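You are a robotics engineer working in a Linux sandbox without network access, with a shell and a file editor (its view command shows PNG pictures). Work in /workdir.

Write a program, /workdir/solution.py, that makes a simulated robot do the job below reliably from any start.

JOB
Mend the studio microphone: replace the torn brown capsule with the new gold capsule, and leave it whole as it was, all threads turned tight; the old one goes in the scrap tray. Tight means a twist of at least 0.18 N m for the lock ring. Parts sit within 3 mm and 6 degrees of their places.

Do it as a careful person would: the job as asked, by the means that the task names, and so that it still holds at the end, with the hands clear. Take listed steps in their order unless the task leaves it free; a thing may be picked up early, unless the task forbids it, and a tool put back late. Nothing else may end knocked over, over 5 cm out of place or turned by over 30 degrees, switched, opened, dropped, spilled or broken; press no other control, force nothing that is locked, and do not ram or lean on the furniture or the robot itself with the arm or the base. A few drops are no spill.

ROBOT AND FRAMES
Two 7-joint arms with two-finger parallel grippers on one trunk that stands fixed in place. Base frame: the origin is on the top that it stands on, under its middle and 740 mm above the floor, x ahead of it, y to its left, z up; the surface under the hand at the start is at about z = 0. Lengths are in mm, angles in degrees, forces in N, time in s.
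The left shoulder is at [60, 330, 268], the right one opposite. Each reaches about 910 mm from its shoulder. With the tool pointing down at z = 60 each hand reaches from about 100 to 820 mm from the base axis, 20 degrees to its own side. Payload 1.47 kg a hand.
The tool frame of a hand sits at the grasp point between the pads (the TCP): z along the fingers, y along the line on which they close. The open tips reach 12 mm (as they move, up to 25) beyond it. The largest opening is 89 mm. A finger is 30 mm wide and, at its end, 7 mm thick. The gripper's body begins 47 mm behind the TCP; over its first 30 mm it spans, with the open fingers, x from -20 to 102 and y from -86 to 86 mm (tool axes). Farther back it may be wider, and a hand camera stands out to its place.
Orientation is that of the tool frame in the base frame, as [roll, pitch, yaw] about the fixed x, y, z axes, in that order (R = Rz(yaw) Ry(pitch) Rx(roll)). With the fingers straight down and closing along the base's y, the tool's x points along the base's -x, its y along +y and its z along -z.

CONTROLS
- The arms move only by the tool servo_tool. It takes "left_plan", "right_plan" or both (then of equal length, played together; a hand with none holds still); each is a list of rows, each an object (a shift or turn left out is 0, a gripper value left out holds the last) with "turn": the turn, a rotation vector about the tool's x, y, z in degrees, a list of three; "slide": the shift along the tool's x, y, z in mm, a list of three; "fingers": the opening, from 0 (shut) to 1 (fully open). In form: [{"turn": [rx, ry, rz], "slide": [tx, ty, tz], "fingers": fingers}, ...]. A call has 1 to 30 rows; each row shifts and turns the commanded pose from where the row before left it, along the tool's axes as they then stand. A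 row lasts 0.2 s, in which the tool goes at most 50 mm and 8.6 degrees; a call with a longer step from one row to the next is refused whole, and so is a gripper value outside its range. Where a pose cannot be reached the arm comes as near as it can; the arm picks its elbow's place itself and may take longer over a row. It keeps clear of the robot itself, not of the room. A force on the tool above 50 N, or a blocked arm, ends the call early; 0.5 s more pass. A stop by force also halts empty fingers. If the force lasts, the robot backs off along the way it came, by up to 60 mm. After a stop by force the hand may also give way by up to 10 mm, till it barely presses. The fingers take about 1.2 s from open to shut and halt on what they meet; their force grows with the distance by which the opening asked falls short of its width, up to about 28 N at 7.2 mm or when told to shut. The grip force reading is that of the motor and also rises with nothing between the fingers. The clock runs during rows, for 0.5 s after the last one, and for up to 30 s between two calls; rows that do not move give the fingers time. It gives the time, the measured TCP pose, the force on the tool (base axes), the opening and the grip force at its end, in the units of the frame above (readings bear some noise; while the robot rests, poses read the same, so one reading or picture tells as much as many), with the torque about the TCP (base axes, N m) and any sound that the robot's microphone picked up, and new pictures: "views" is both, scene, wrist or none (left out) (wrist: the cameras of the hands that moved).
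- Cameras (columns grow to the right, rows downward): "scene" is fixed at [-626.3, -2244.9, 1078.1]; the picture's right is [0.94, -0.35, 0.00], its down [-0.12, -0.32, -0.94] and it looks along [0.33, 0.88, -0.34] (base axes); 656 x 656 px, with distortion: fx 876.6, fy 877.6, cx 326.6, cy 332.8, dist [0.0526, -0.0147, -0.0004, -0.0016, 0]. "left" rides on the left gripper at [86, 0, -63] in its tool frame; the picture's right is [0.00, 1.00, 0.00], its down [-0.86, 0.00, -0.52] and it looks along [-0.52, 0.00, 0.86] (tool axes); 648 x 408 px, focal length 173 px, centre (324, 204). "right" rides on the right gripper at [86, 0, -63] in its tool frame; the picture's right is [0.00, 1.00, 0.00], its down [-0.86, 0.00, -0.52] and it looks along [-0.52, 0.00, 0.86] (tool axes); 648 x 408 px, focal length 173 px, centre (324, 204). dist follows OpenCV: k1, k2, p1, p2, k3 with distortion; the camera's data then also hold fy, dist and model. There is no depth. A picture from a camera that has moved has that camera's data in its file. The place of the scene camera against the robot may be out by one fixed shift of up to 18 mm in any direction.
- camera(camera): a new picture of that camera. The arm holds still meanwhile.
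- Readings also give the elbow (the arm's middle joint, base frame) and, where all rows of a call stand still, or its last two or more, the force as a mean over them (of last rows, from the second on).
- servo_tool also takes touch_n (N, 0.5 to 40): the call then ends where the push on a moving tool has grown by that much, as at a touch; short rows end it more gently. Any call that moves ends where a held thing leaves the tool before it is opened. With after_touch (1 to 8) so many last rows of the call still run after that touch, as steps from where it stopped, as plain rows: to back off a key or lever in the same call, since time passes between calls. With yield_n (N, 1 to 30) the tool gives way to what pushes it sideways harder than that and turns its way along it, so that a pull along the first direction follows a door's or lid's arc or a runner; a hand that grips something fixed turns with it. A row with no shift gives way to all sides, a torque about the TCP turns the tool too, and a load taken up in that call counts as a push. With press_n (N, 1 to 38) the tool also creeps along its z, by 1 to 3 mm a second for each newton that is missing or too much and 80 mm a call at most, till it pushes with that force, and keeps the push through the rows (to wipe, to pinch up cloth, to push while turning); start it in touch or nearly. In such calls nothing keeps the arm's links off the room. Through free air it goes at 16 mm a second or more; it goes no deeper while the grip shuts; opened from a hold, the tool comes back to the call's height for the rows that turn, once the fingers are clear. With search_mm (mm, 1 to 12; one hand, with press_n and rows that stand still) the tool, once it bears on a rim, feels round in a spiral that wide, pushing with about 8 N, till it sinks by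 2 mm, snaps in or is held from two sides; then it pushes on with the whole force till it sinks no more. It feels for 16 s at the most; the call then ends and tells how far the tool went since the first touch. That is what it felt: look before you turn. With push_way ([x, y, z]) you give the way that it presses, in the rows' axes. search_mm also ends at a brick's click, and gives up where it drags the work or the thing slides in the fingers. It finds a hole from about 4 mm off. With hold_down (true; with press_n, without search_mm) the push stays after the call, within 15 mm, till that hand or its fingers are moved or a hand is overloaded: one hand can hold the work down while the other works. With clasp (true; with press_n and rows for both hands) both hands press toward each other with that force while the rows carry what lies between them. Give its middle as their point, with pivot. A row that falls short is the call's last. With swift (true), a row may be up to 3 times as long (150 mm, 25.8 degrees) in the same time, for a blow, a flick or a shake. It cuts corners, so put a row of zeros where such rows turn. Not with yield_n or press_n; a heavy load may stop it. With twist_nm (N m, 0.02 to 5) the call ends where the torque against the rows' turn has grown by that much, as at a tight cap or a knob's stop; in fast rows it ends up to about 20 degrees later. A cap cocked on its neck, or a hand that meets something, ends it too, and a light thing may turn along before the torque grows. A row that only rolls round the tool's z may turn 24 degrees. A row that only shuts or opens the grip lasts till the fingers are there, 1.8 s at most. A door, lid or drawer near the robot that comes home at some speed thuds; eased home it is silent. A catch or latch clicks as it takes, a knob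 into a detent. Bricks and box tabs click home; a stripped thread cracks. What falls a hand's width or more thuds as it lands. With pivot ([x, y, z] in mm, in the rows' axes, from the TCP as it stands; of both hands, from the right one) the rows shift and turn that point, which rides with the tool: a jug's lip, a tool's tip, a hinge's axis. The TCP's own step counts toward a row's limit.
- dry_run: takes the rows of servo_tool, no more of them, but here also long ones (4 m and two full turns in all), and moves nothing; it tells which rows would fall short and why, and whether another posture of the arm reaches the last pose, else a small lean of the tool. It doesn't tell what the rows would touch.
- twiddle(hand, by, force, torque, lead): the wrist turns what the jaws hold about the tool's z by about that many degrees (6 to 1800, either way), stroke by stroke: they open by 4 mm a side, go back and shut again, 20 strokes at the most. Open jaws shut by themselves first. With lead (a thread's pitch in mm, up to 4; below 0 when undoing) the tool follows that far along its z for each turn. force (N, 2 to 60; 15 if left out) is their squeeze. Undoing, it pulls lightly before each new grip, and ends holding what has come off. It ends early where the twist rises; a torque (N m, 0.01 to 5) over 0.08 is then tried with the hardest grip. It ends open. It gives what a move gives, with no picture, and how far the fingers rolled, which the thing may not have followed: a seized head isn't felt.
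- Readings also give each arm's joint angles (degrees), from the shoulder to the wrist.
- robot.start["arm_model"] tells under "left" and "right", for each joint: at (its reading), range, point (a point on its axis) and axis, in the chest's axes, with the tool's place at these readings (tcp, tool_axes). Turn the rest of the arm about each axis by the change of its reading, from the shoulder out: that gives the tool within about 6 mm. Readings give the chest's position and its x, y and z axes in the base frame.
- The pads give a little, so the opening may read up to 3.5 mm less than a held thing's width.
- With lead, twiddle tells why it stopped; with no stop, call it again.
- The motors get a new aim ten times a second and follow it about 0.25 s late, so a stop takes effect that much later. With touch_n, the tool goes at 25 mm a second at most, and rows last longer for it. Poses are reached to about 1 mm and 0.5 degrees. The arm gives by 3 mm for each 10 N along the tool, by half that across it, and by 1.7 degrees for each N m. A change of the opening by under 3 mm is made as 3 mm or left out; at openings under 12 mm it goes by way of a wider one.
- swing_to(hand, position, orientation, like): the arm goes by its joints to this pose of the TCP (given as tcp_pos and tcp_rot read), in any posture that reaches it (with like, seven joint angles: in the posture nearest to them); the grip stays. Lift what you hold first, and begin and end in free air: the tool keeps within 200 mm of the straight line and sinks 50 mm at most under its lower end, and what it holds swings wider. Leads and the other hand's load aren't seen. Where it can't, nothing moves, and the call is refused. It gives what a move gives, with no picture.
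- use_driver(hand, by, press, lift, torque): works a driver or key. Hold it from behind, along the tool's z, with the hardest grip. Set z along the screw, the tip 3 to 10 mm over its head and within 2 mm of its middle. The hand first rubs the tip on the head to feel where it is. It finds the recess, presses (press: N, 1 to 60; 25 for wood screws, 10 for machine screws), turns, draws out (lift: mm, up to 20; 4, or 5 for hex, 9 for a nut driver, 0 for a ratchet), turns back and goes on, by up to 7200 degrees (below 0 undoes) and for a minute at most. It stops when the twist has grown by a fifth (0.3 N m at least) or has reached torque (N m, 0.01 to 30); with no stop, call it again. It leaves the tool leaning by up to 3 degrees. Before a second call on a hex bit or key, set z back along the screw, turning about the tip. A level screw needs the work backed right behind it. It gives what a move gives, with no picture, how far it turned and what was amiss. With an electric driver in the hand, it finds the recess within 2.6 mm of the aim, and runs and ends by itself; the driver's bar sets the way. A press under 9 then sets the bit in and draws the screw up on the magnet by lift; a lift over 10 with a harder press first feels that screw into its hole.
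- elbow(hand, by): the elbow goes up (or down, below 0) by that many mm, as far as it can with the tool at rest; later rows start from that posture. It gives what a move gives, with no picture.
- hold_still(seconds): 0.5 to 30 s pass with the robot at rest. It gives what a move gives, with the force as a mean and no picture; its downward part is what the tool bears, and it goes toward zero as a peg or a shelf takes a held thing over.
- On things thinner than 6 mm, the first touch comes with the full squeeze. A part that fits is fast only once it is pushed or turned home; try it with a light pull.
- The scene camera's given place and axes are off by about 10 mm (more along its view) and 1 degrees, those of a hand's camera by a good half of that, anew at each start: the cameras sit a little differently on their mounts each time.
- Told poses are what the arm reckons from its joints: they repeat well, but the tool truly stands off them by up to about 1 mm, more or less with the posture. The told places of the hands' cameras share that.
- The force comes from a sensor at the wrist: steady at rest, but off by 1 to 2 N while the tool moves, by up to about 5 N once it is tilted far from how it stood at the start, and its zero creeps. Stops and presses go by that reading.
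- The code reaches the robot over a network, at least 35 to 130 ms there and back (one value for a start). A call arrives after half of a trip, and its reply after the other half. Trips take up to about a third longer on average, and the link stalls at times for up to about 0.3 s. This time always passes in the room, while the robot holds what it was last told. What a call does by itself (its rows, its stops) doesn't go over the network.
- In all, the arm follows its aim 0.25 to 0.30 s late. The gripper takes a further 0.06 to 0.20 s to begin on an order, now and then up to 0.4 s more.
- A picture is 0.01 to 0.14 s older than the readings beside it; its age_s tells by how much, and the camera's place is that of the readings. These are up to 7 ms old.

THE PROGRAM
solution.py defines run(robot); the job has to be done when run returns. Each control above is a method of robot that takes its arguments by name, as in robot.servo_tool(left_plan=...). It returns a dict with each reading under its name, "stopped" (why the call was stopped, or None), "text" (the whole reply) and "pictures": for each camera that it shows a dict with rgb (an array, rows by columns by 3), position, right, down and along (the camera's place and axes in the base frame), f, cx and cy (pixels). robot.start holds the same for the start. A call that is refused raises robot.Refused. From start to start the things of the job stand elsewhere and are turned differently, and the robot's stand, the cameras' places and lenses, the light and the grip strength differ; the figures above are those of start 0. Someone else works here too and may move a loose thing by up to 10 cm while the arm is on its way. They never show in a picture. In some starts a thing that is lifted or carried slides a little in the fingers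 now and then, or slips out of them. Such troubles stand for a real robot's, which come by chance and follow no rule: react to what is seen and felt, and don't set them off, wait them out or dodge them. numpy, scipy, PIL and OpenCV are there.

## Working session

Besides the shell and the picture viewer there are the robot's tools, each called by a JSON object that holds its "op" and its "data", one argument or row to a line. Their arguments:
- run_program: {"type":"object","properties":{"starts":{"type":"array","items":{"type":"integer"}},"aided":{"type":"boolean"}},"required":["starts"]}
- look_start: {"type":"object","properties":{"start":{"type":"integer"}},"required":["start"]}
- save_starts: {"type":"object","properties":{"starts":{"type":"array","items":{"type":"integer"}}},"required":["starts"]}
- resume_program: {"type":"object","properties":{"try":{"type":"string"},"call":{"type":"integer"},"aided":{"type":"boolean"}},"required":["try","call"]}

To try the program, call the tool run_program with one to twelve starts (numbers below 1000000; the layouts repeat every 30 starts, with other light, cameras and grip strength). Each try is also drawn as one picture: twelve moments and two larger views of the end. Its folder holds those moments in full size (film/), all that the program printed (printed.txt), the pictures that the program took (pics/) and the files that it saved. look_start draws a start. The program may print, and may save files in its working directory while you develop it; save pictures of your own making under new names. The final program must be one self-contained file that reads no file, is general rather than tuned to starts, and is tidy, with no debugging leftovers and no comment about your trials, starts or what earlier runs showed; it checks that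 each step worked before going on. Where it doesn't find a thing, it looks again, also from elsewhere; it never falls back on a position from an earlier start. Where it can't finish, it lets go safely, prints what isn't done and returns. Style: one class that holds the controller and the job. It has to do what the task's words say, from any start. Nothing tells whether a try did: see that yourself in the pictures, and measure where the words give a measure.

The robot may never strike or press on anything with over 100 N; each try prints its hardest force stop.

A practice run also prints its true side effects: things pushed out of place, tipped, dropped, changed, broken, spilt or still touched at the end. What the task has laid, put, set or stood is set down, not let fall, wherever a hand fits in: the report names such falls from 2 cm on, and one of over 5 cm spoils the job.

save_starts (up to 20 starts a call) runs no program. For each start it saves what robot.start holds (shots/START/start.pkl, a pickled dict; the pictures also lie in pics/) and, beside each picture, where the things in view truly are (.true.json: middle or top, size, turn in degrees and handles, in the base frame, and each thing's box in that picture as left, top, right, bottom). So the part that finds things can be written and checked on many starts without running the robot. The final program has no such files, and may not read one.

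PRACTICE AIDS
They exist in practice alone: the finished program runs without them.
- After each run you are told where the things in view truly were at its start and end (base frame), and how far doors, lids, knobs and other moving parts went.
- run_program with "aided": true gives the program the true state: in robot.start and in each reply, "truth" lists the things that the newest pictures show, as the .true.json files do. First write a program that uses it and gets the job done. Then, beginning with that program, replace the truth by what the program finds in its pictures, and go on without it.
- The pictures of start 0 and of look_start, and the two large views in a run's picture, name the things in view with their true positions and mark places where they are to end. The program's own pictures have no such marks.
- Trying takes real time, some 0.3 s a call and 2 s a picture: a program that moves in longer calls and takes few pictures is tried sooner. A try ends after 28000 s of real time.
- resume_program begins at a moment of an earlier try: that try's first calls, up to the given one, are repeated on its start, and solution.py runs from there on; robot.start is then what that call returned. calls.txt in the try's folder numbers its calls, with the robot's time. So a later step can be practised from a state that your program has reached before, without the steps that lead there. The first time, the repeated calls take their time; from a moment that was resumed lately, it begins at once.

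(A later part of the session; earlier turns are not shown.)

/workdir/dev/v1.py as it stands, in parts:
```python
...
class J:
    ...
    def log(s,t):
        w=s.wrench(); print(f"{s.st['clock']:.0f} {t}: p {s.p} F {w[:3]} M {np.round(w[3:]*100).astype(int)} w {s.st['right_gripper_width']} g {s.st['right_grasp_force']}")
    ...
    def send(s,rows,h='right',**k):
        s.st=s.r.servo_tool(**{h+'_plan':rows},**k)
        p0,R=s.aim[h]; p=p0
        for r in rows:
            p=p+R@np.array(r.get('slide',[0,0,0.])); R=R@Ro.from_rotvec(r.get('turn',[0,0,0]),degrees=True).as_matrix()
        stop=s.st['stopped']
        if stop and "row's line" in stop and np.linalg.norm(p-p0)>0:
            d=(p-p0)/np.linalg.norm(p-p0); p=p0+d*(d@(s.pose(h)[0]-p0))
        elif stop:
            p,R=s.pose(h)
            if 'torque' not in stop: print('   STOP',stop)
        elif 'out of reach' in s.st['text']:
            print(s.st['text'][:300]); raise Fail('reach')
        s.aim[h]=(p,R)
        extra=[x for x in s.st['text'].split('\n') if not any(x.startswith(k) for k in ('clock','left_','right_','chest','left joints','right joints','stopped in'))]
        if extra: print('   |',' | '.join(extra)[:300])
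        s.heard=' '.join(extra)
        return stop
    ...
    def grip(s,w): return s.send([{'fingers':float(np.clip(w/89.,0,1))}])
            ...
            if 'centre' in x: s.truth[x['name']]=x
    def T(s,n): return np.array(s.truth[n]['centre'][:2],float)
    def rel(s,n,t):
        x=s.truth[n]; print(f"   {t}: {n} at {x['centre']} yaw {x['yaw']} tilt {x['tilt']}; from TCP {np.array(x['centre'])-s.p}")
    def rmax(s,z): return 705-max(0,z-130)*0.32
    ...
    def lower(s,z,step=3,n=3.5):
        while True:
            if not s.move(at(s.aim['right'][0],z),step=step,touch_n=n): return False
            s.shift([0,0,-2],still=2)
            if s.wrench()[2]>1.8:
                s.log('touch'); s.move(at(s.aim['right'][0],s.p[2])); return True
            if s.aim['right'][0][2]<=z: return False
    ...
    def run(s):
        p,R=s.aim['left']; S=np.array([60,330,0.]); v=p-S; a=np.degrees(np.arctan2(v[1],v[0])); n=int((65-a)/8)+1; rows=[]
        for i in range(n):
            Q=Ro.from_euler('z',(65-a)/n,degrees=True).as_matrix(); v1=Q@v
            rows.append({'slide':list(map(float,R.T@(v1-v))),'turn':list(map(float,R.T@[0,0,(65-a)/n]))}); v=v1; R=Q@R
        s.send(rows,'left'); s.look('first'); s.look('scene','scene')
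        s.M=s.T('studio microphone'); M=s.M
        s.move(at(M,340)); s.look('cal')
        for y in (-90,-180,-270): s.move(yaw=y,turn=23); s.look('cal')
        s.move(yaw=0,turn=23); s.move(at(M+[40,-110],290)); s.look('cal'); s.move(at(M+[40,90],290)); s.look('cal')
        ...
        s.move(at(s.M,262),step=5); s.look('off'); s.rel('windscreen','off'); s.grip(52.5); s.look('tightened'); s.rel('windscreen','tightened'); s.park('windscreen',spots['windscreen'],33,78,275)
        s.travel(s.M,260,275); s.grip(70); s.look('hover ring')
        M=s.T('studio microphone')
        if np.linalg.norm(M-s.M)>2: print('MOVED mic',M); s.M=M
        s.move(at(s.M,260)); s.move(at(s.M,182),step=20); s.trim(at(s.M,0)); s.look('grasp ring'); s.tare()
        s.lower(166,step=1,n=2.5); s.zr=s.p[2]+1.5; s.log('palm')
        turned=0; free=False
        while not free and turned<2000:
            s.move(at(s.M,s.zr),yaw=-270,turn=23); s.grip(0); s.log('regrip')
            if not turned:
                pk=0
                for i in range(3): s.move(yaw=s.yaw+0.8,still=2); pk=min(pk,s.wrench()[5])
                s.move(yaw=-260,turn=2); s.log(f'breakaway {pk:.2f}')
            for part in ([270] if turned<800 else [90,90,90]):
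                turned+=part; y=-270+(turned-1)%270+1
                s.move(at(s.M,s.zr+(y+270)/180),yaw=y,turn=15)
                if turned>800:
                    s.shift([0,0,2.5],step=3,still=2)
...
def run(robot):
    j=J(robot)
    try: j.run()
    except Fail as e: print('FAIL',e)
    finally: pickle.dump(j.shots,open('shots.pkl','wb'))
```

```bash
cd /workdir && python - <<'E'
s=open('dev/v1.py').read()
s=s.replace("'stopped in'))]","'stopped in','head '))]")
s=s.replace("def T(s,n): return np.array(s.truth[n]['centre'][:2],float)","def T(s,n): return np.array(s.truth[n]['centre'][:2],float) if n in s.truth else s.M")
s=s.replace("n=int((65-a)/8)+1","n=int(abs(65-a)/5)+1")
s=s.replace("s.log('regrip')","")
s=s.replace("s.grip(0); \n","s.grip(0)\n")
s=s.replace("""s.log('touch'); s.move""","""s.move""")
s=s.replace("""    def rel(s,n,t):
        x=s.truth[n]; print(f"   {t}: {n} at {x['centre']} yaw {x['yaw']} tilt {x['tilt']}; from TCP {np.array(x['centre'])-s.p}")""","""    def rel(s,n,t):
        x=s.truth[n]; print(f" {t}: {n} at {np.array(x['centre']).astype(int)} y {x['yaw']:.0f} t {x['tilt']} rel {np.array(x['centre'])-s.p}")""")
s=s.replace("""    try: j.run()
    except Fail as e: print('FAIL',e)
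    finally: pickle.dump(j.shots,open('shots.pkl','wb'))""","""    import contextlib,traceback
    with open('log.txt','w') as f, contextlib.redirect_stdout(f):
        try: j.run()
        except Exception as e: print('FAIL',traceback.format_exc()[-600:])
        finally: pickle.dump(j.shots,open('shots.pkl','wb'))""")
open('dev/v1.py','w').write(s)
E
cp dev/v1.py solution.py; python -c "import ast;ast.parse(open('solution.py').read())"; grep -h -e wind runs/020_start{1,2,5}/printed.txt | cut -c1-120
```

```text
windscreen [-100.  -80.] 27
28 gripped windscreen: p [305.2  80.  195.3] F [-0.1  0.   0.2] M [-2 -2  0] w 57.0 g 1.6
   lifted: windscreen at [305.0, 80.0, 211.0] yaw -90.0 tilt 0; from TCP [-0.1  0.1  2.9]
   off: windscreen at [304.0, 80.0, 266.0] yaw -90.0 tilt 0; from TCP [-0.9  0.2  3.4]
   tightened: windscreen at [302.0, 80.0, 252.0] yaw -90.0 tilt 3; from TCP [ -3.    0.2 -11. ]
   carried: windscreen at [202.0, -1.0, 59.0] yaw -90.0 tilt 3; from TCP [ -2.7  -0.2 -10.9]
   parked: windscreen at [203.0, 0.0, 49.0] yaw -90.0 tilt 0; from TCP [ -1.7   0.2 -11. ]
windscreen [-100.  -80.] 27
31 gripped windscreen: p [304.9  80.2 195.5] F [-0.1  0.   0.3] M [-1 -1  0] w 57.2 g 0.7
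   lifted: windscreen at [306.0, 80.0, 209.0] yaw -90.0 tilt 1; from TCP [0.  0.1 1.7]
   off: windscreen at [305.0, 79.0, 258.0] yaw -91.0 tilt 0; from TCP [-0.6 -0.2 -4.3]
   tightened: windscreen at [305.0, 79.0, 256.0] yaw -91.0 tilt 0; from TCP [-0.6 -0.3 -6.1]
   carried: windscreen at [205.0, 0.0, 64.0] yaw -91.0 tilt 0; from TCP [-0.3  0.3 -6.2]
   parked: windscreen at [205.0, -1.0, 49.0] yaw -91.0 tilt 0; from TCP [-0.9 -0.2 -5.4]
windscreen [-100.  -80.] 27
32 gripped windscreen: p [305.3 180.1 195. ] F [ 0.3 -0.2  0.5] M [2 4 1] w 57.2 g 1.0
   lifted: windscreen at [305.0, 180.0, 211.0] yaw -90.0 tilt 0; from TCP [-0.4 -0.2  3.9]
   off: windscreen at [305.0, 180.0, 266.0] yaw -90.0 tilt 0; from TCP [-0.4 -0.3  3.5]
   tightened: windscreen at [305.0, 180.0, 265.0] yaw -90.0 tilt 0; from TCP [-0.8 -0.2  2.5]
   carried: windscreen at [206.0, 100.0, 73.0] yaw -90.0 tilt 0; from TCP [ 0.3 -0.7  2.4]
   parked: windscreen at [206.0, 101.0, 49.0] yaw -90.0 tilt 0; from TCP [-0.1 -0.3  2.6]
```

{"op": "run_program", "data": {
  "starts": [1,2,3,4,5,6,7,9,10,13,15,24],
  "aided": true
}}

```text
start 1: the program ran to its end; ended at 510 s after 408 calls; force stops 0; side effects: none; picture: runs/021_start1/film.png
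truly, at the start (base frame, mm): windscreen middle [305.0, 80.0, 199.0], turned -90.0 degrees; new gold capsule middle [325.0, 210.0, 44.0], turned -90.0 degrees; lock ring middle [305.0, 80.0, 151.0], turned -90.0 degrees; mic scrap top [380.0, -110.0, 16.0], turned -90.0 degrees; studio microphone middle [305.0, 80.0, 90.0], turned -90.0 degrees; scrap tray middle [380.0, -110.0, 23.0], turned -90.0 degrees; microphone leaflet middle [583.0, 242.0, 133.0], turned -92.0 degrees
truly, at the end (base frame, mm): windscreen middle [304.0, 80.0, 199.0], turned -90.0 degrees; new gold capsule middle [305.0, 80.0, 181.0], turned -90.0 degrees; lock ring middle [305.0, 80.0, 151.0], turned 159.0 degrees; torn brown capsule middle [389.0, -109.0, 20.0], turned -84.0 degrees; mic scrap top [380.0, -110.0, 16.0], turned -90.0 degrees; studio microphone middle [305.0, 80.0, 90.0], turned -90.0 degrees; microphone board middle [305.0, 80.0, 16.0], turned -90.0 degrees; scrap tray middle [380.0, -110.0, 23.0], turned -90.0 degrees; microphone leaflet middle [583.0, 242.0, 133.0], turned -92.0 degrees

start 2: the program ran to its end; ended at 500 s after 390 calls; force stops 0; side effects: none; picture: runs/021_start2/film.png
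truly, at the start (base frame, mm): windscreen middle [305.0, 80.0, 199.0], turned -90.0 degrees; new gold capsule middle [325.0, 210.0, 44.0], turned -90.0 degrees; lock ring middle [305.0, 80.0, 151.0], turned -90.0 degrees; mic scrap top [380.0, -110.0, 16.0], turned -90.0 degrees; studio microphone middle [305.0, 80.0, 90.0], turned -90.0 degrees; scrap tray middle [380.0, -110.0, 23.0], turned -90.0 degrees; microphone leaflet middle [564.0, 296.0, 133.0], turned -91.0 degrees
truly, at the end (base frame, mm): windscreen middle [306.0, 80.0, 199.0], turned -89.0 degrees; new gold capsule middle [306.0, 80.0, 181.0], turned -92.0 degrees; lock ring middle [306.0, 80.0, 151.0], turned 172.0 degrees; torn brown capsule middle [389.0, -114.0, 20.0], turned -88.0 degrees; mic scrap top [380.0, -110.0, 16.0], turned -90.0 degrees; studio microphone middle [306.0, 80.0, 90.0], turned -91.0 degrees; microphone board middle [305.0, 80.0, 16.0], turned -90.0 degrees; scrap tray middle [380.0, -110.0, 23.0], turned -90.0 degrees; microphone leaflet middle [564.0, 296.0, 133.0], turned -91.0 degrees

start 3: the program ran to its end; ended at 529 s after 398 calls; force stops 0; side effects: none; picture: runs/021_start3/film.png
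truly, at the start (base frame, mm): head basket middle [305.0, 80.0, 185.0], turned -90.0 degrees; windscreen middle [305.0, 80.0, 199.0], turned -90.0 degrees; new gold capsule middle [325.0, 210.0, 44.0], turned -90.0 degrees; lock ring middle [305.0, 80.0, 151.0], turned -90.0 degrees; mic scrap top [380.0, -110.0, 16.0], turned -90.0 degrees; studio microphone middle [305.0, 80.0, 90.0], turned -90.0 degrees; microphone leaflet middle [578.0, 266.0, 133.0], turned -87.0 degrees; scrap tray middle [380.0, -110.0, 23.0], turned -90.0 degrees; microphone board middle [305.0, 80.0, 16.0], turned -90.0 degrees
truly, at the end (base frame, mm): head basket middle [305.0, 80.0, 185.0], turned -91.0 degrees; windscreen middle [305.0, 80.0, 198.0], turned -91.0 degrees; new gold capsule middle [305.0, 80.0, 181.0], turned -89.0 degrees; lock ring middle [305.0, 80.0, 151.0], turned 175.0 degrees; torn brown capsule middle [380.0, -110.0, 20.0], turned -87.0 degrees; mic scrap top [380.0, -110.0, 16.0], turned -90.0 degrees; studio microphone middle [305.0, 80.0, 90.0], turned -91.0 degrees; microphone board middle [305.0, 80.0, 16.0], turned -90.0 degrees; scrap tray middle [380.0, -110.0, 23.0], turned -90.0 degrees; microphone leaflet middle [578.0, 266.0, 133.0], turned -87.0 degrees

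start 4: the program ran to its end; ended at 529 s after 412 calls; force stops 0; side effects: none; picture: runs/021_start4/film.png
truly, at the start (base frame, mm): windscreen middle [305.0, 80.0, 199.0], turned -90.0 degrees; new gold capsule middle [325.0, 210.0, 44.0], turned -90.0 degrees; lock ring middle [305.0, 80.0, 151.0], turned -90.0 degrees; mic scrap top [380.0, -110.0, 16.0], turned -90.0 degrees; studio microphone middle [305.0, 80.0, 90.0], turned -90.0 degrees; scrap tray middle [380.0, -110.0, 23.0], turned -90.0 degrees; microphone leaflet middle [564.0, 263.0, 133.0], turned -90.0 degrees; microphone board middle [305.0, 80.0, 16.0], turned -90.0 degrees
truly, at the end (base frame, mm): windscreen middle [305.0, 80.0, 199.0], turned -92.0 degrees; new gold capsule middle [305.0, 80.0, 181.0], turned -90.0 degrees; lock ring middle [305.0, 80.0, 151.0], turned 174.0 degrees; torn brown capsule middle [381.0, -111.0, 20.0], turned -89.0 degrees; mic scrap top [380.0, -110.0, 16.0], turned -90.0 degrees; studio microphone middle [305.0, 80.0, 90.0], turned -91.0 degrees; microphone board middle [305.0, 80.0, 16.0], turned -90.0 degrees; scrap tray middle [380.0, -110.0, 23.0], turned -90.0 degrees; microphone leaflet middle [564.0, 263.0, 133.0], turned -90.0 degrees

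start 5: the program ran to its end; ended at 537 s after 403 calls; force stops 0; side effects: none; picture: runs/021_start5/film.png
truly, at the start (base frame, mm): windscreen middle [305.0, 180.0, 199.0], turned -90.0 degrees; new gold capsule middle [325.0, 310.0, 44.0], turned -90.0 degrees; lock ring middle [305.0, 180.0, 151.0], turned -90.0 degrees; mic scrap top [380.0, -10.0, 16.0], turned -90.0 degrees; microphone leaflet middle [574.0, 371.0, 133.0], turned -89.0 degrees; studio microphone middle [305.0, 180.0, 90.0], turned -90.0 degrees; scrap tray middle [380.0, -10.0, 23.0], turned -90.0 degrees
truly, at the end (base frame, mm): windscreen middle [306.0, 180.0, 198.0], turned -94.0 degrees; new gold capsule middle [305.0, 180.0, 181.0], turned -90.0 degrees; lock ring middle [305.0, 180.0, 151.0], turned 174.0 degrees; torn brown capsule middle [386.0, -10.0, 20.0], turned -89.0 degrees; mic scrap top [380.0, -10.0, 16.0], turned -90.0 degrees; studio microphone middle [305.0, 180.0, 90.0], turned -91.0 degrees; microphone board middle [305.0, 180.0, 16.0], turned -90.0 degrees; scrap tray middle [380.0, -10.0, 23.0], turned -90.0 degrees; microphone leaflet middle [574.0, 371.0, 133.0], turned -89.0 degrees

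start 6: the program ran to its end; ended at 572 s after 460 calls; force stops 0; side effects: none; picture: runs/021_start6/film.png
truly, at the start (base frame, mm): windscreen middle [305.0, 80.0, 199.0], turned -90.0 degrees; new gold capsule middle [325.0, 210.0, 44.0], turned -90.0 degrees; lock ring middle [305.0, 80.0, 151.0], turned -90.0 degrees; mic scrap top [380.0, -110.0, 16.0], turned -90.0 degrees; microphone leaflet middle [575.0, 262.0, 133.0], turned -91.0 degrees; studio microphone middle [305.0, 80.0, 90.0], turned -90.0 degrees; scrap tray middle [380.0, -110.0, 23.0], turned -90.0 degrees; microphone board middle [305.0, 80.0, 16.0], turned -90.0 degrees
truly, at the end (base frame, mm): head basket middle [305.0, 81.0, 185.0], turned -90.0 degrees; windscreen middle [304.0, 81.0, 199.0], turned -87.0 degrees; new gold capsule middle [305.0, 81.0, 181.0], turned -90.0 degrees; lock ring middle [305.0, 81.0, 151.0], turned 176.0 degrees; torn brown capsule middle [387.0, -113.0, 20.0], turned -90.0 degrees; mic scrap top [380.0, -110.0, 16.0], turned -90.0 degrees; studio microphone middle [305.0, 81.0, 90.0], turned -89.0 degrees; microphone board middle [305.0, 80.0, 16.0], turned -90.0 degrees; scrap tray middle [380.0, -110.0, 23.0], turned -90.0 degrees; microphone leaflet middle [575.0, 262.0, 133.0], turned -91.0 degrees

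start 7: the program ran to its end; ended at 513 s after 397 calls; force stops 0; side effects: none; picture: runs/021_start7/film.png
truly, at the start (base frame, mm): head basket middle [305.0, 80.0, 185.0], turned -90.0 degrees; windscreen middle [305.0, 80.0, 199.0], turned -90.0 degrees; new gold capsule middle [325.0, 210.0, 44.0], turned -90.0 degrees; lock ring middle [305.0, 80.0, 151.0], turned -90.0 degrees; mic scrap top [380.0, -110.0, 16.0], turned -90.0 degrees; studio microphone middle [305.0, 80.0, 90.0], turned -90.0 degrees; microphone leaflet middle [573.0, 226.0, 133.0], turned -88.0 degrees; microphone board middle [305.0, 80.0, 16.0], turned -90.0 degrees; scrap tray middle [380.0, -110.0, 23.0], turned -90.0 degrees
truly, at the end (base frame, mm): head basket middle [305.0, 80.0, 185.0], turned -90.0 degrees; windscreen middle [304.0, 80.0, 199.0], turned -90.0 degrees; new gold capsule middle [305.0, 80.0, 181.0], turned -90.0 degrees; lock ring middle [305.0, 80.0, 151.0], turned 175.0 degrees; torn brown capsule middle [390.0, -115.0, 20.0], turned -88.0 degrees; mic scrap top [380.0, -110.0, 16.0], turned -90.0 degrees; studio microphone middle [305.0, 80.0, 90.0], turned -90.0 degrees; microphone board middle [305.0, 80.0, 16.0], turned -90.0 degrees; scrap tray middle [380.0, -110.0, 23.0], turned -90.0 degrees; microphone leaflet middle [573.0, 226.0, 133.0], turned -88.0 degrees

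start 9: the program did not end by itself; ended at 11483 s after 10070 calls; force stops 2, the hardest at 64 N; side effects: mic foam is still touched; picture: runs/021_start9/film.png
truly, at the start (base frame, mm): head basket middle [305.0, 80.0, 185.0], turned -90.0 degrees; windscreen middle [305.0, 80.0, 199.0], turned -90.0 degrees; new gold capsule middle [325.0, 210.0, 44.0], turned -90.0 degrees; lock ring middle [305.0, 80.0, 151.0], turned -90.0 degrees; mic scrap top [380.0, -110.0, 16.0], turned -90.0 degrees; studio microphone middle [305.0, 80.0, 90.0], turned -90.0 degrees; scrap tray middle [380.0, -110.0, 23.0], turned -90.0 degrees; microphone board middle [305.0, 80.0, 16.0], turned -90.0 degrees; microphone leaflet middle [568.0, 246.0, 133.0], turned -88.0 degrees
truly, at the end (base frame, mm): head basket middle [326.0, 94.0, 185.0], turned -74.0 degrees; windscreen middle [326.0, 93.0, 196.0], turned -74.0 degrees; new gold capsule middle [329.0, 217.0, 44.0], turned -90.0 degrees; lock ring middle [326.0, 94.0, 151.0], turned -73.0 degrees; mic scrap top [384.0, -102.0, 16.0], turned -90.0 degrees; studio microphone middle [326.0, 94.0, 90.0], turned -77.0 degrees; microphone board middle [309.0, 87.0, 16.0], turned -90.0 degrees; scrap tray middle [384.0, -102.0, 23.0], turned -90.0 degrees; microphone leaflet middle [568.0, 246.0, 133.0], turned -88.0 degrees

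start 10: the program ran to its end; ended at 506 s after 396 calls; force stops 0; side effects: none; picture: runs/021_start10/film.png
truly, at the start (base frame, mm): windscreen middle [305.0, 30.0, 199.0], turned -90.0 degrees; new gold capsule middle [325.0, 160.0, 44.0], turned -90.0 degrees; lock ring middle [305.0, 30.0, 151.0], turned -90.0 degrees; mic scrap top [380.0, -160.0, 16.0], turned -90.0 degrees; studio microphone middle [305.0, 30.0, 90.0], turned -90.0 degrees; microphone leaflet middle [574.0, 201.0, 133.0], turned -87.0 degrees; microphone board middle [305.0, 30.0, 16.0], turned -90.0 degrees; scrap tray middle [380.0, -160.0, 23.0], turned -90.0 degrees
truly, at the end (base frame, mm): windscreen middle [304.0, 30.0, 199.0], turned -90.0 degrees; new gold capsule middle [304.0, 30.0, 181.0], turned -92.0 degrees; lock ring middle [304.0, 30.0, 151.0], turned 175.0 degrees; torn brown capsule middle [385.0, -165.0, 20.0], turned -93.0 degrees; mic scrap top [380.0, -160.0, 16.0], turned -90.0 degrees; studio microphone middle [304.0, 30.0, 90.0], turned -89.0 degrees; microphone board middle [305.0, 30.0, 16.0], turned -90.0 degrees; scrap tray middle [380.0, -160.0, 23.0], turned -90.0 degrees; microphone leaflet middle [574.0, 201.0, 133.0], turned -87.0 degrees

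start 13: the program ran to its end; ended at 510 s after 375 calls; force stops 0; side effects: none; picture: runs/021_start13/film.png
truly, at the start (base frame, mm): windscreen middle [305.0, 180.0, 199.0], turned -90.0 degrees; new gold capsule middle [325.0, 310.0, 44.0], turned -90.0 degrees; lock ring middle [305.0, 180.0, 151.0], turned -90.0 degrees; mic scrap top [380.0, -10.0, 16.0], turned -90.0 degrees; studio microphone middle [305.0, 180.0, 90.0], turned -90.0 degrees; scrap tray middle [380.0, -10.0, 23.0], turned -90.0 degrees; microphone board middle [305.0, 180.0, 16.0], turned -90.0 degrees; microphone leaflet middle [588.0, 308.0, 133.0], turned -91.0 degrees
truly, at the end (base frame, mm): windscreen middle [305.0, 181.0, 199.0], turned -100.0 degrees; new gold capsule middle [305.0, 180.0, 181.0], turned -90.0 degrees; lock ring middle [305.0, 180.0, 151.0], turned 179.0 degrees; torn brown capsule middle [388.0, -14.0, 20.0], turned -85.0 degrees; mic scrap top [380.0, -10.0, 16.0], turned -90.0 degrees; studio microphone middle [305.0, 180.0, 90.0], turned -91.0 degrees; microphone board middle [305.0, 180.0, 16.0], turned -90.0 degrees; scrap tray middle [380.0, -10.0, 23.0], turned -90.0 degrees; microphone leaflet middle [588.0, 308.0, 133.0], turned -91.0 degrees

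start 15: the program ran to its end; ended at 525 s after 398 calls; force stops 0; side effects: none; picture: runs/021_start15/film.png
truly, at the start (base frame, mm): windscreen middle [305.0, -20.0, 199.0], turned -90.0 degrees; new gold capsule middle [325.0, 110.0, 44.0], turned -90.0 degrees; lock ring middle [305.0, -20.0, 151.0], turned -90.0 degrees; mic scrap top [380.0, -210.0, 16.0], turned -90.0 degrees; studio microphone middle [305.0, -20.0, 90.0], turned -90.0 degrees; scrap tray middle [380.0, -210.0, 23.0], turned -90.0 degrees; microphone leaflet middle [589.0, 160.0, 133.0], turned -90.0 degrees
truly, at the end (base frame, mm): windscreen middle [305.0, -20.0, 199.0], turned -89.0 degrees; new gold capsule middle [306.0, -20.0, 181.0], turned -90.0 degrees; lock ring middle [306.0, -20.0, 151.0], turned 175.0 degrees; torn brown capsule middle [389.0, -214.0, 20.0], turned -86.0 degrees; mic scrap top [380.0, -210.0, 16.0], turned -90.0 degrees; studio microphone middle [306.0, -20.0, 90.0], turned -92.0 degrees; microphone board middle [305.0, -20.0, 16.0], turned -90.0 degrees; scrap tray middle [380.0, -210.0, 23.0], turned -90.0 degrees; microphone leaflet middle [589.0, 160.0, 133.0], turned -90.0 degrees

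start 24: the program ran to its end; ended at 233 s after 182 calls; force stops 5, the hardest at 72 N; side effects: mic body was pushed out of place; picture: runs/021_start24/film.png
truly, at the start (base frame, mm): windscreen middle [305.0, 130.0, 199.0], turned -90.0 degrees; new gold capsule middle [325.0, 260.0, 44.0], turned -90.0 degrees; lock ring middle [305.0, 130.0, 151.0], turned -90.0 degrees; mic scrap top [380.0, -60.0, 16.0], turned -90.0 degrees; microphone leaflet middle [560.0, 317.0, 133.0], turned -90.0 degrees; studio microphone middle [305.0, 130.0, 90.0], turned -90.0 degrees; scrap tray middle [380.0, -60.0, 23.0], turned -90.0 degrees; microphone board middle [305.0, 130.0, 16.0], turned -90.0 degrees
truly, at the end (base frame, mm): head basket middle [264.0, -71.0, 185.0], turned 14.0 degrees; windscreen middle [415.0, 360.0, 41.0], turned -164.0 degrees; new gold capsule middle [325.0, 260.0, 44.0], turned -90.0 degrees; lock ring middle [264.0, -71.0, 151.0], turned 14.0 degrees; mic scrap top [380.0, -60.0, 16.0], turned -90.0 degrees; microphone board middle [305.0, 130.0, 16.0], turned -90.0 degrees; studio microphone middle [264.0, -71.0, 90.0], turned 14.0 degrees; scrap tray middle [380.0, -60.0, 23.0], turned -90.0 degrees; microphone leaflet middle [565.0, 319.0, 133.0], turned -89.0 degrees
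```

```bash
cd /workdir; for d in runs/021_*; do echo "== $d"; grep -h -e PULL -e PUSH -e MOVED -e STOP -e FAIL -e Fail -e Error -e thud -e crack -e 'end: wind' $d/log.txt | cut -c1-150; done
```

```text
== runs/021_start1
   STOP stopped in row 1 (right hand): the held thing left the tool; the commanded pose is now the measured one
PULL 15.0 heard: pop
PUSH 33.6 heard: snap
 end: windscreen at [304  80 199] y -90 t 0 rel [  -3.7    0.3 -100.9]
== runs/021_start10
PULL 19.2 heard: pop
PUSH 26.599999999999998 heard: snap
   STOP stopped in row 1 (right hand): the held thing left the tool; the commanded pose is now the measured one
 end: windscreen at [304  30 199] y -90 t 0 rel [   0.6    0.2 -100.3]
== runs/021_start13
PULL 19.5 heard: pop
PUSH 15.6 heard: snap
   STOP stopped in row 1 (right hand): the held thing left the tool; the commanded pose is now the measured one
 end: windscreen at [305 181 199] y -100 t 0 rel [   0.     1.3 -100.7]
== runs/021_start15
PULL 19.2 heard: pop
PUSH 19.3 heard: snap
 end: windscreen at [305 -20 199] y -89 t 0 rel [  -0.2    0.4 -101.5]
== runs/021_start2
PULL 17.5 heard: pop
PUSH 25.6 heard: snap
 end: windscreen at [306  80 199] y -89 t 0 rel [   0.2    0.7 -101.5]
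== runs/021_start24
   STOP stopped in row 1 (right hand): the held thing left the tool; the commanded pose is now the measured one
   STOP stopped in row 1 (right hand): the held thing left the tool; the commanded pose is now the measured one
   STOP stopped in row 4 (right hand): the force on the tool passed its limit at 72 N (the readings are from after the stop); the commanded pose is no
   STOP stopped in row 4 (right hand): the force on the tool passed its limit at 52 N (the readings are from after the stop); the commanded pose is no
   STOP stopped in row 7 (right hand): the force on the tool passed its limit at 57 N (the readings are from after the stop); the commanded pose is no
   STOP stopped in row 4 (right hand): the force on the tool passed its limit at 50 N (the readings are from after the stop); the commanded pose is no
   STOP stopped in row 6 (right hand): the force on the tool passed its limit at 56 N (the readings are from after the stop); the commanded pose is no
FAIL "solution.py", line 197, in run
KeyError: 'inner screen'
== runs/021_start3
   STOP stopped in row 1 (right hand): the held thing left the tool; the commanded pose is now the measured one
   STOP stopped in row 3 (right hand): the held thing left the tool; the commanded pose is now the measured one
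PULL 15.899999999999999 heard: pop
PUSH 24.7 heard: snap
 end: windscreen at [305  80 198] y -91 t 0 rel [  -0.2   -0.1 -102.7]
== runs/021_start4
PULL 15.9 heard: pop
PUSH 15.6 heard: snap
 end: windscreen at [305  80 199] y -92 t 0 rel [  -0.2    0.  -101.6]
== runs/021_start5
PULL 18.9 heard: pop
PUSH 22.599999999999998 heard: snap
MOVED head basket 29.52964612046679
 end: windscreen at [306 180 198] y -94 t 0 rel [   1.4    0.5 -102.4]
== runs/021_start6
PULL 19.0 heard: pop
PUSH 32.400000000000006 heard: snap
   STOP stopped in row 3 (right hand): the held thing left the tool; the commanded pose is now the measured one
 end: windscreen at [304  81 199] y -87 t 0 rel [  -0.9    0.4 -102. ]
== runs/021_start7
PULL 19.8 heard: pop
PUSH 25.1 heard: snap
   STOP stopped in row 2 (right hand): the held thing left the tool; the commanded pose is now the measured one
 end: windscreen at [304  80 199] y -90 t 0 rel [  -1.3    0.7 -101.4]
== runs/021_start9
   STOP stopped in row 1 (right hand): the held thing left the tool; the commanded pose is now the measured one
   STOP stopped in row 3 (right hand): the held thing left the tool; the commanded pose is now the measured one
   STOP stopped in row 7 (right hand): the force on the tool passed its limit at 57 N (the readings are from after the stop); the commanded pose is no
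MOVED mic [315.  80.]
   STOP stopped in row 3 (right hand): the force on the tool passed its limit at 64 N (the readings are from after the stop); the commanded pose is no
```

```bash
cd /workdir && for d in runs/021_*; do echo -n "$d $(stat -c %y $d/pics/000_right.png | cut -c12-19) $(stat -c %y $d/log.txt | cut -c12-19); "; done; echo; for s in 9 24; do echo == $s; sed -e 's/\[ */[/g' -e 's/  */ /g' runs/021_start$s/log.txt | sed -n 5,22p | cut -c1-140; done; echo; grep -h -e 'off: wind' -e 'tightened' runs/021_*/log.txt | sed -e 's/\[ */[/g' -e 's/  */ /g' -e 's/windscreen at//' | paste - - | cut -c1-150
```

```text
runs/021_start1 00:00:00 09:11:32; runs/021_start10 00:00:00 09:11:17; runs/021_start13 00:00:00 09:11:08; runs/021_start15 00:00:00 09:11:12; runs/021_start2 00:00:00 09:11:29; runs/021_start24 00:00:00 09:05:16; runs/021_start3 00:00:00 09:11:35; runs/021_start4 00:00:00 09:11:46; runs/021_start5 00:00:00 09:11:57; runs/021_start6 00:00:00 09:13:49; runs/021_start7 00:00:00 09:11:08; runs/021_start9 00:00:00 16:37:50; 
== 9
34 gripped windscreen: p [305.6 80. 195.2] F [0.2 -0.1 0.1] M [2 3 0] w 57.3 g 1.2
 lifted: windscreen at [305 80 210] y -90 t 0 rel [-0.7 -0.6 2.3]
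 off: windscreen at [305 80 262] y -90 t 1 rel [-0.3 -0.1 -0.4]
 STOP stopped in row 1 (right hand): the held thing left the tool; the commanded pose is now the measured one
 tightened: windscreen at [312 80 249] y -90 t 11 rel [6.7 -0.3 -13.4]
 STOP stopped in row 3 (right hand): the held thing left the tool; the commanded pose is now the measured one
 carried: windscreen at [305 62 241] y -90 t 28 rel [100.2 62.3 170.9]
 STOP stopped in row 7 (right hand): the force on the tool passed its limit at 57 N (the readings are from after the stop); the commanded po
 | stops so far: 1, the hardest at 57 N
 | stops so far: 1, the hardest at 57 N
 | stops so far: 1, the hardest at 57 N
 parked: windscreen at [305 62 241] y -90 t 28 rel [100.4 56.3 206. ]
 | stops so far: 1, the hardest at 57 N
 | stops so far: 1, the hardest at 57 N
 | stops so far: 1, the hardest at 57 N
 | stops so far: 1, the hardest at 57 N
MOVED mic [315. 80.]
 | stops so far: 1, the hardest at 57 N
== 24
30 retry: p [305.3 129.8 195.5] F [-0.2 0.1 0.5] M [-2 -4 0] w 57.6 g 0.8
32 retry: p [305.4 129.8 195.6] F [-0.2 0.2 0.6] M [-3 -3 0] w 55.7 g 3.0
34 retry: p [305.4 129.8 195.6] F [-0.1 0.2 0.3] M [-4 -2 0] w 57.9 g 0.7
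36 gripped windscreen: p [305.4 129.8 195.6] F [-0.2 0.2 0.5] M [-2 -4 0] w 56.3 g 1.1
 lifted: windscreen at [305 130 209] y -90 t 1 rel [0.6 0.1 1.9]
 off: windscreen at [306 130 260] y -89 t 2 rel [1.6 -0.1 -2.2]
 STOP stopped in row 1 (right hand): the held thing left the tool; the commanded pose is now the measured one
 tightened: windscreen at [313 131 260] y -73 t 1 rel [8.6 0.9 -1.7]
 STOP stopped in row 1 (right hand): the held thing left the tool; the commanded pose is now the measured one
 carried: windscreen at [214 51 68] y -74 t 1 rel [9. 0.2 -1.7]
 parked: windscreen at [213 61 55] y -75 t 1 rel [7.9 11. 3.8]
 STOP stopped in row 4 (right hand): the force on the tool passed its limit at 72 N (the readings are from after the stop); the commanded po
 | stops so far: 1, the hardest at 72 N
 | stops so far: 1, the hardest at 72 N
 | stops so far: 1, the hardest at 72 N
 | stops so far: 1, the hardest at 72 N
 | stops so far: 1, the hardest at 72 N
 | stops so far: 1, the hardest at 72 N

 off:  [305 80 263] y -89 t 1 rel [0.5 0.4 -0.2]	 tightened:  [306 80 261] y -89 t 1 rel [1.5 0.1 -1.4]
 off:  [306 30 260] y -88 t 2 rel [1.2 -0.1 -2.4]	 tightened:  [306 30 258] y -88 t 2 rel [1.2 -0.1 -4.3]
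 off:  [305 180 266] y -90 t 0 rel [0.3 -0.1 3.3]	 tightened:  [305 180 264] y -90 t 0 rel [-0.1 0. 1.3]
 off:  [305 -20 264] y -90 t 0 rel [-0.1 0. 1.3]	 tightened:  [305 -20 262] y -90 t 0 rel [-0.1 0. -0.5]
 off:  [305 80 264] y -90 t 1 rel [0. 0.1 1.7]	 tightened:  [305 80 262] y -90 t 1 rel [0. 0. -0.7]
 off:  [306 130 260] y -89 t 2 rel [1.6 -0.1 -2.2]	 tightened:  [313 131 260] y -73 t 1 rel [8.6 0.9 -1.7]
 off:  [305 79 261] y -90 t 0 rel [-0.1 -0.4 -1.2]	 tightened:  [305 80 259] y -90 t 0 rel [-0.2 0.5 -3. ]
 off:  [305 79 263] y -90 t 0 rel [0.3 -0.5 0.5]	 tightened:  [305 80 262] y -90 t 0 rel [0.2 0.4 -0.2]
 off:  [305 180 263] y -90 t 1 rel [0.3 0. 0.3]	 tightened:  [305 180 260] y -90 t 1 rel [0.3 0. -2.6]
 off:  [305 80 265] y -90 t 0 rel [-0.1 0. 2.6]	 tightened:  [305 80 263] y -90 t 0 rel [-0.1 -0.1 0.8]
 off:  [305 80 262] y -90 t 1 rel [-0.2 -0.5 -0.6]	 tightened:  [305 80 260] y -90 t 1 rel [-0.2 -0.6 -2.4]
 off:  [305 80 262] y -90 t 1 rel [-0.3 -0.1 -0.4]	 tightened:  [312 80 249] y -90 t 11 rel [6.7 -0.3 -13.4]
```

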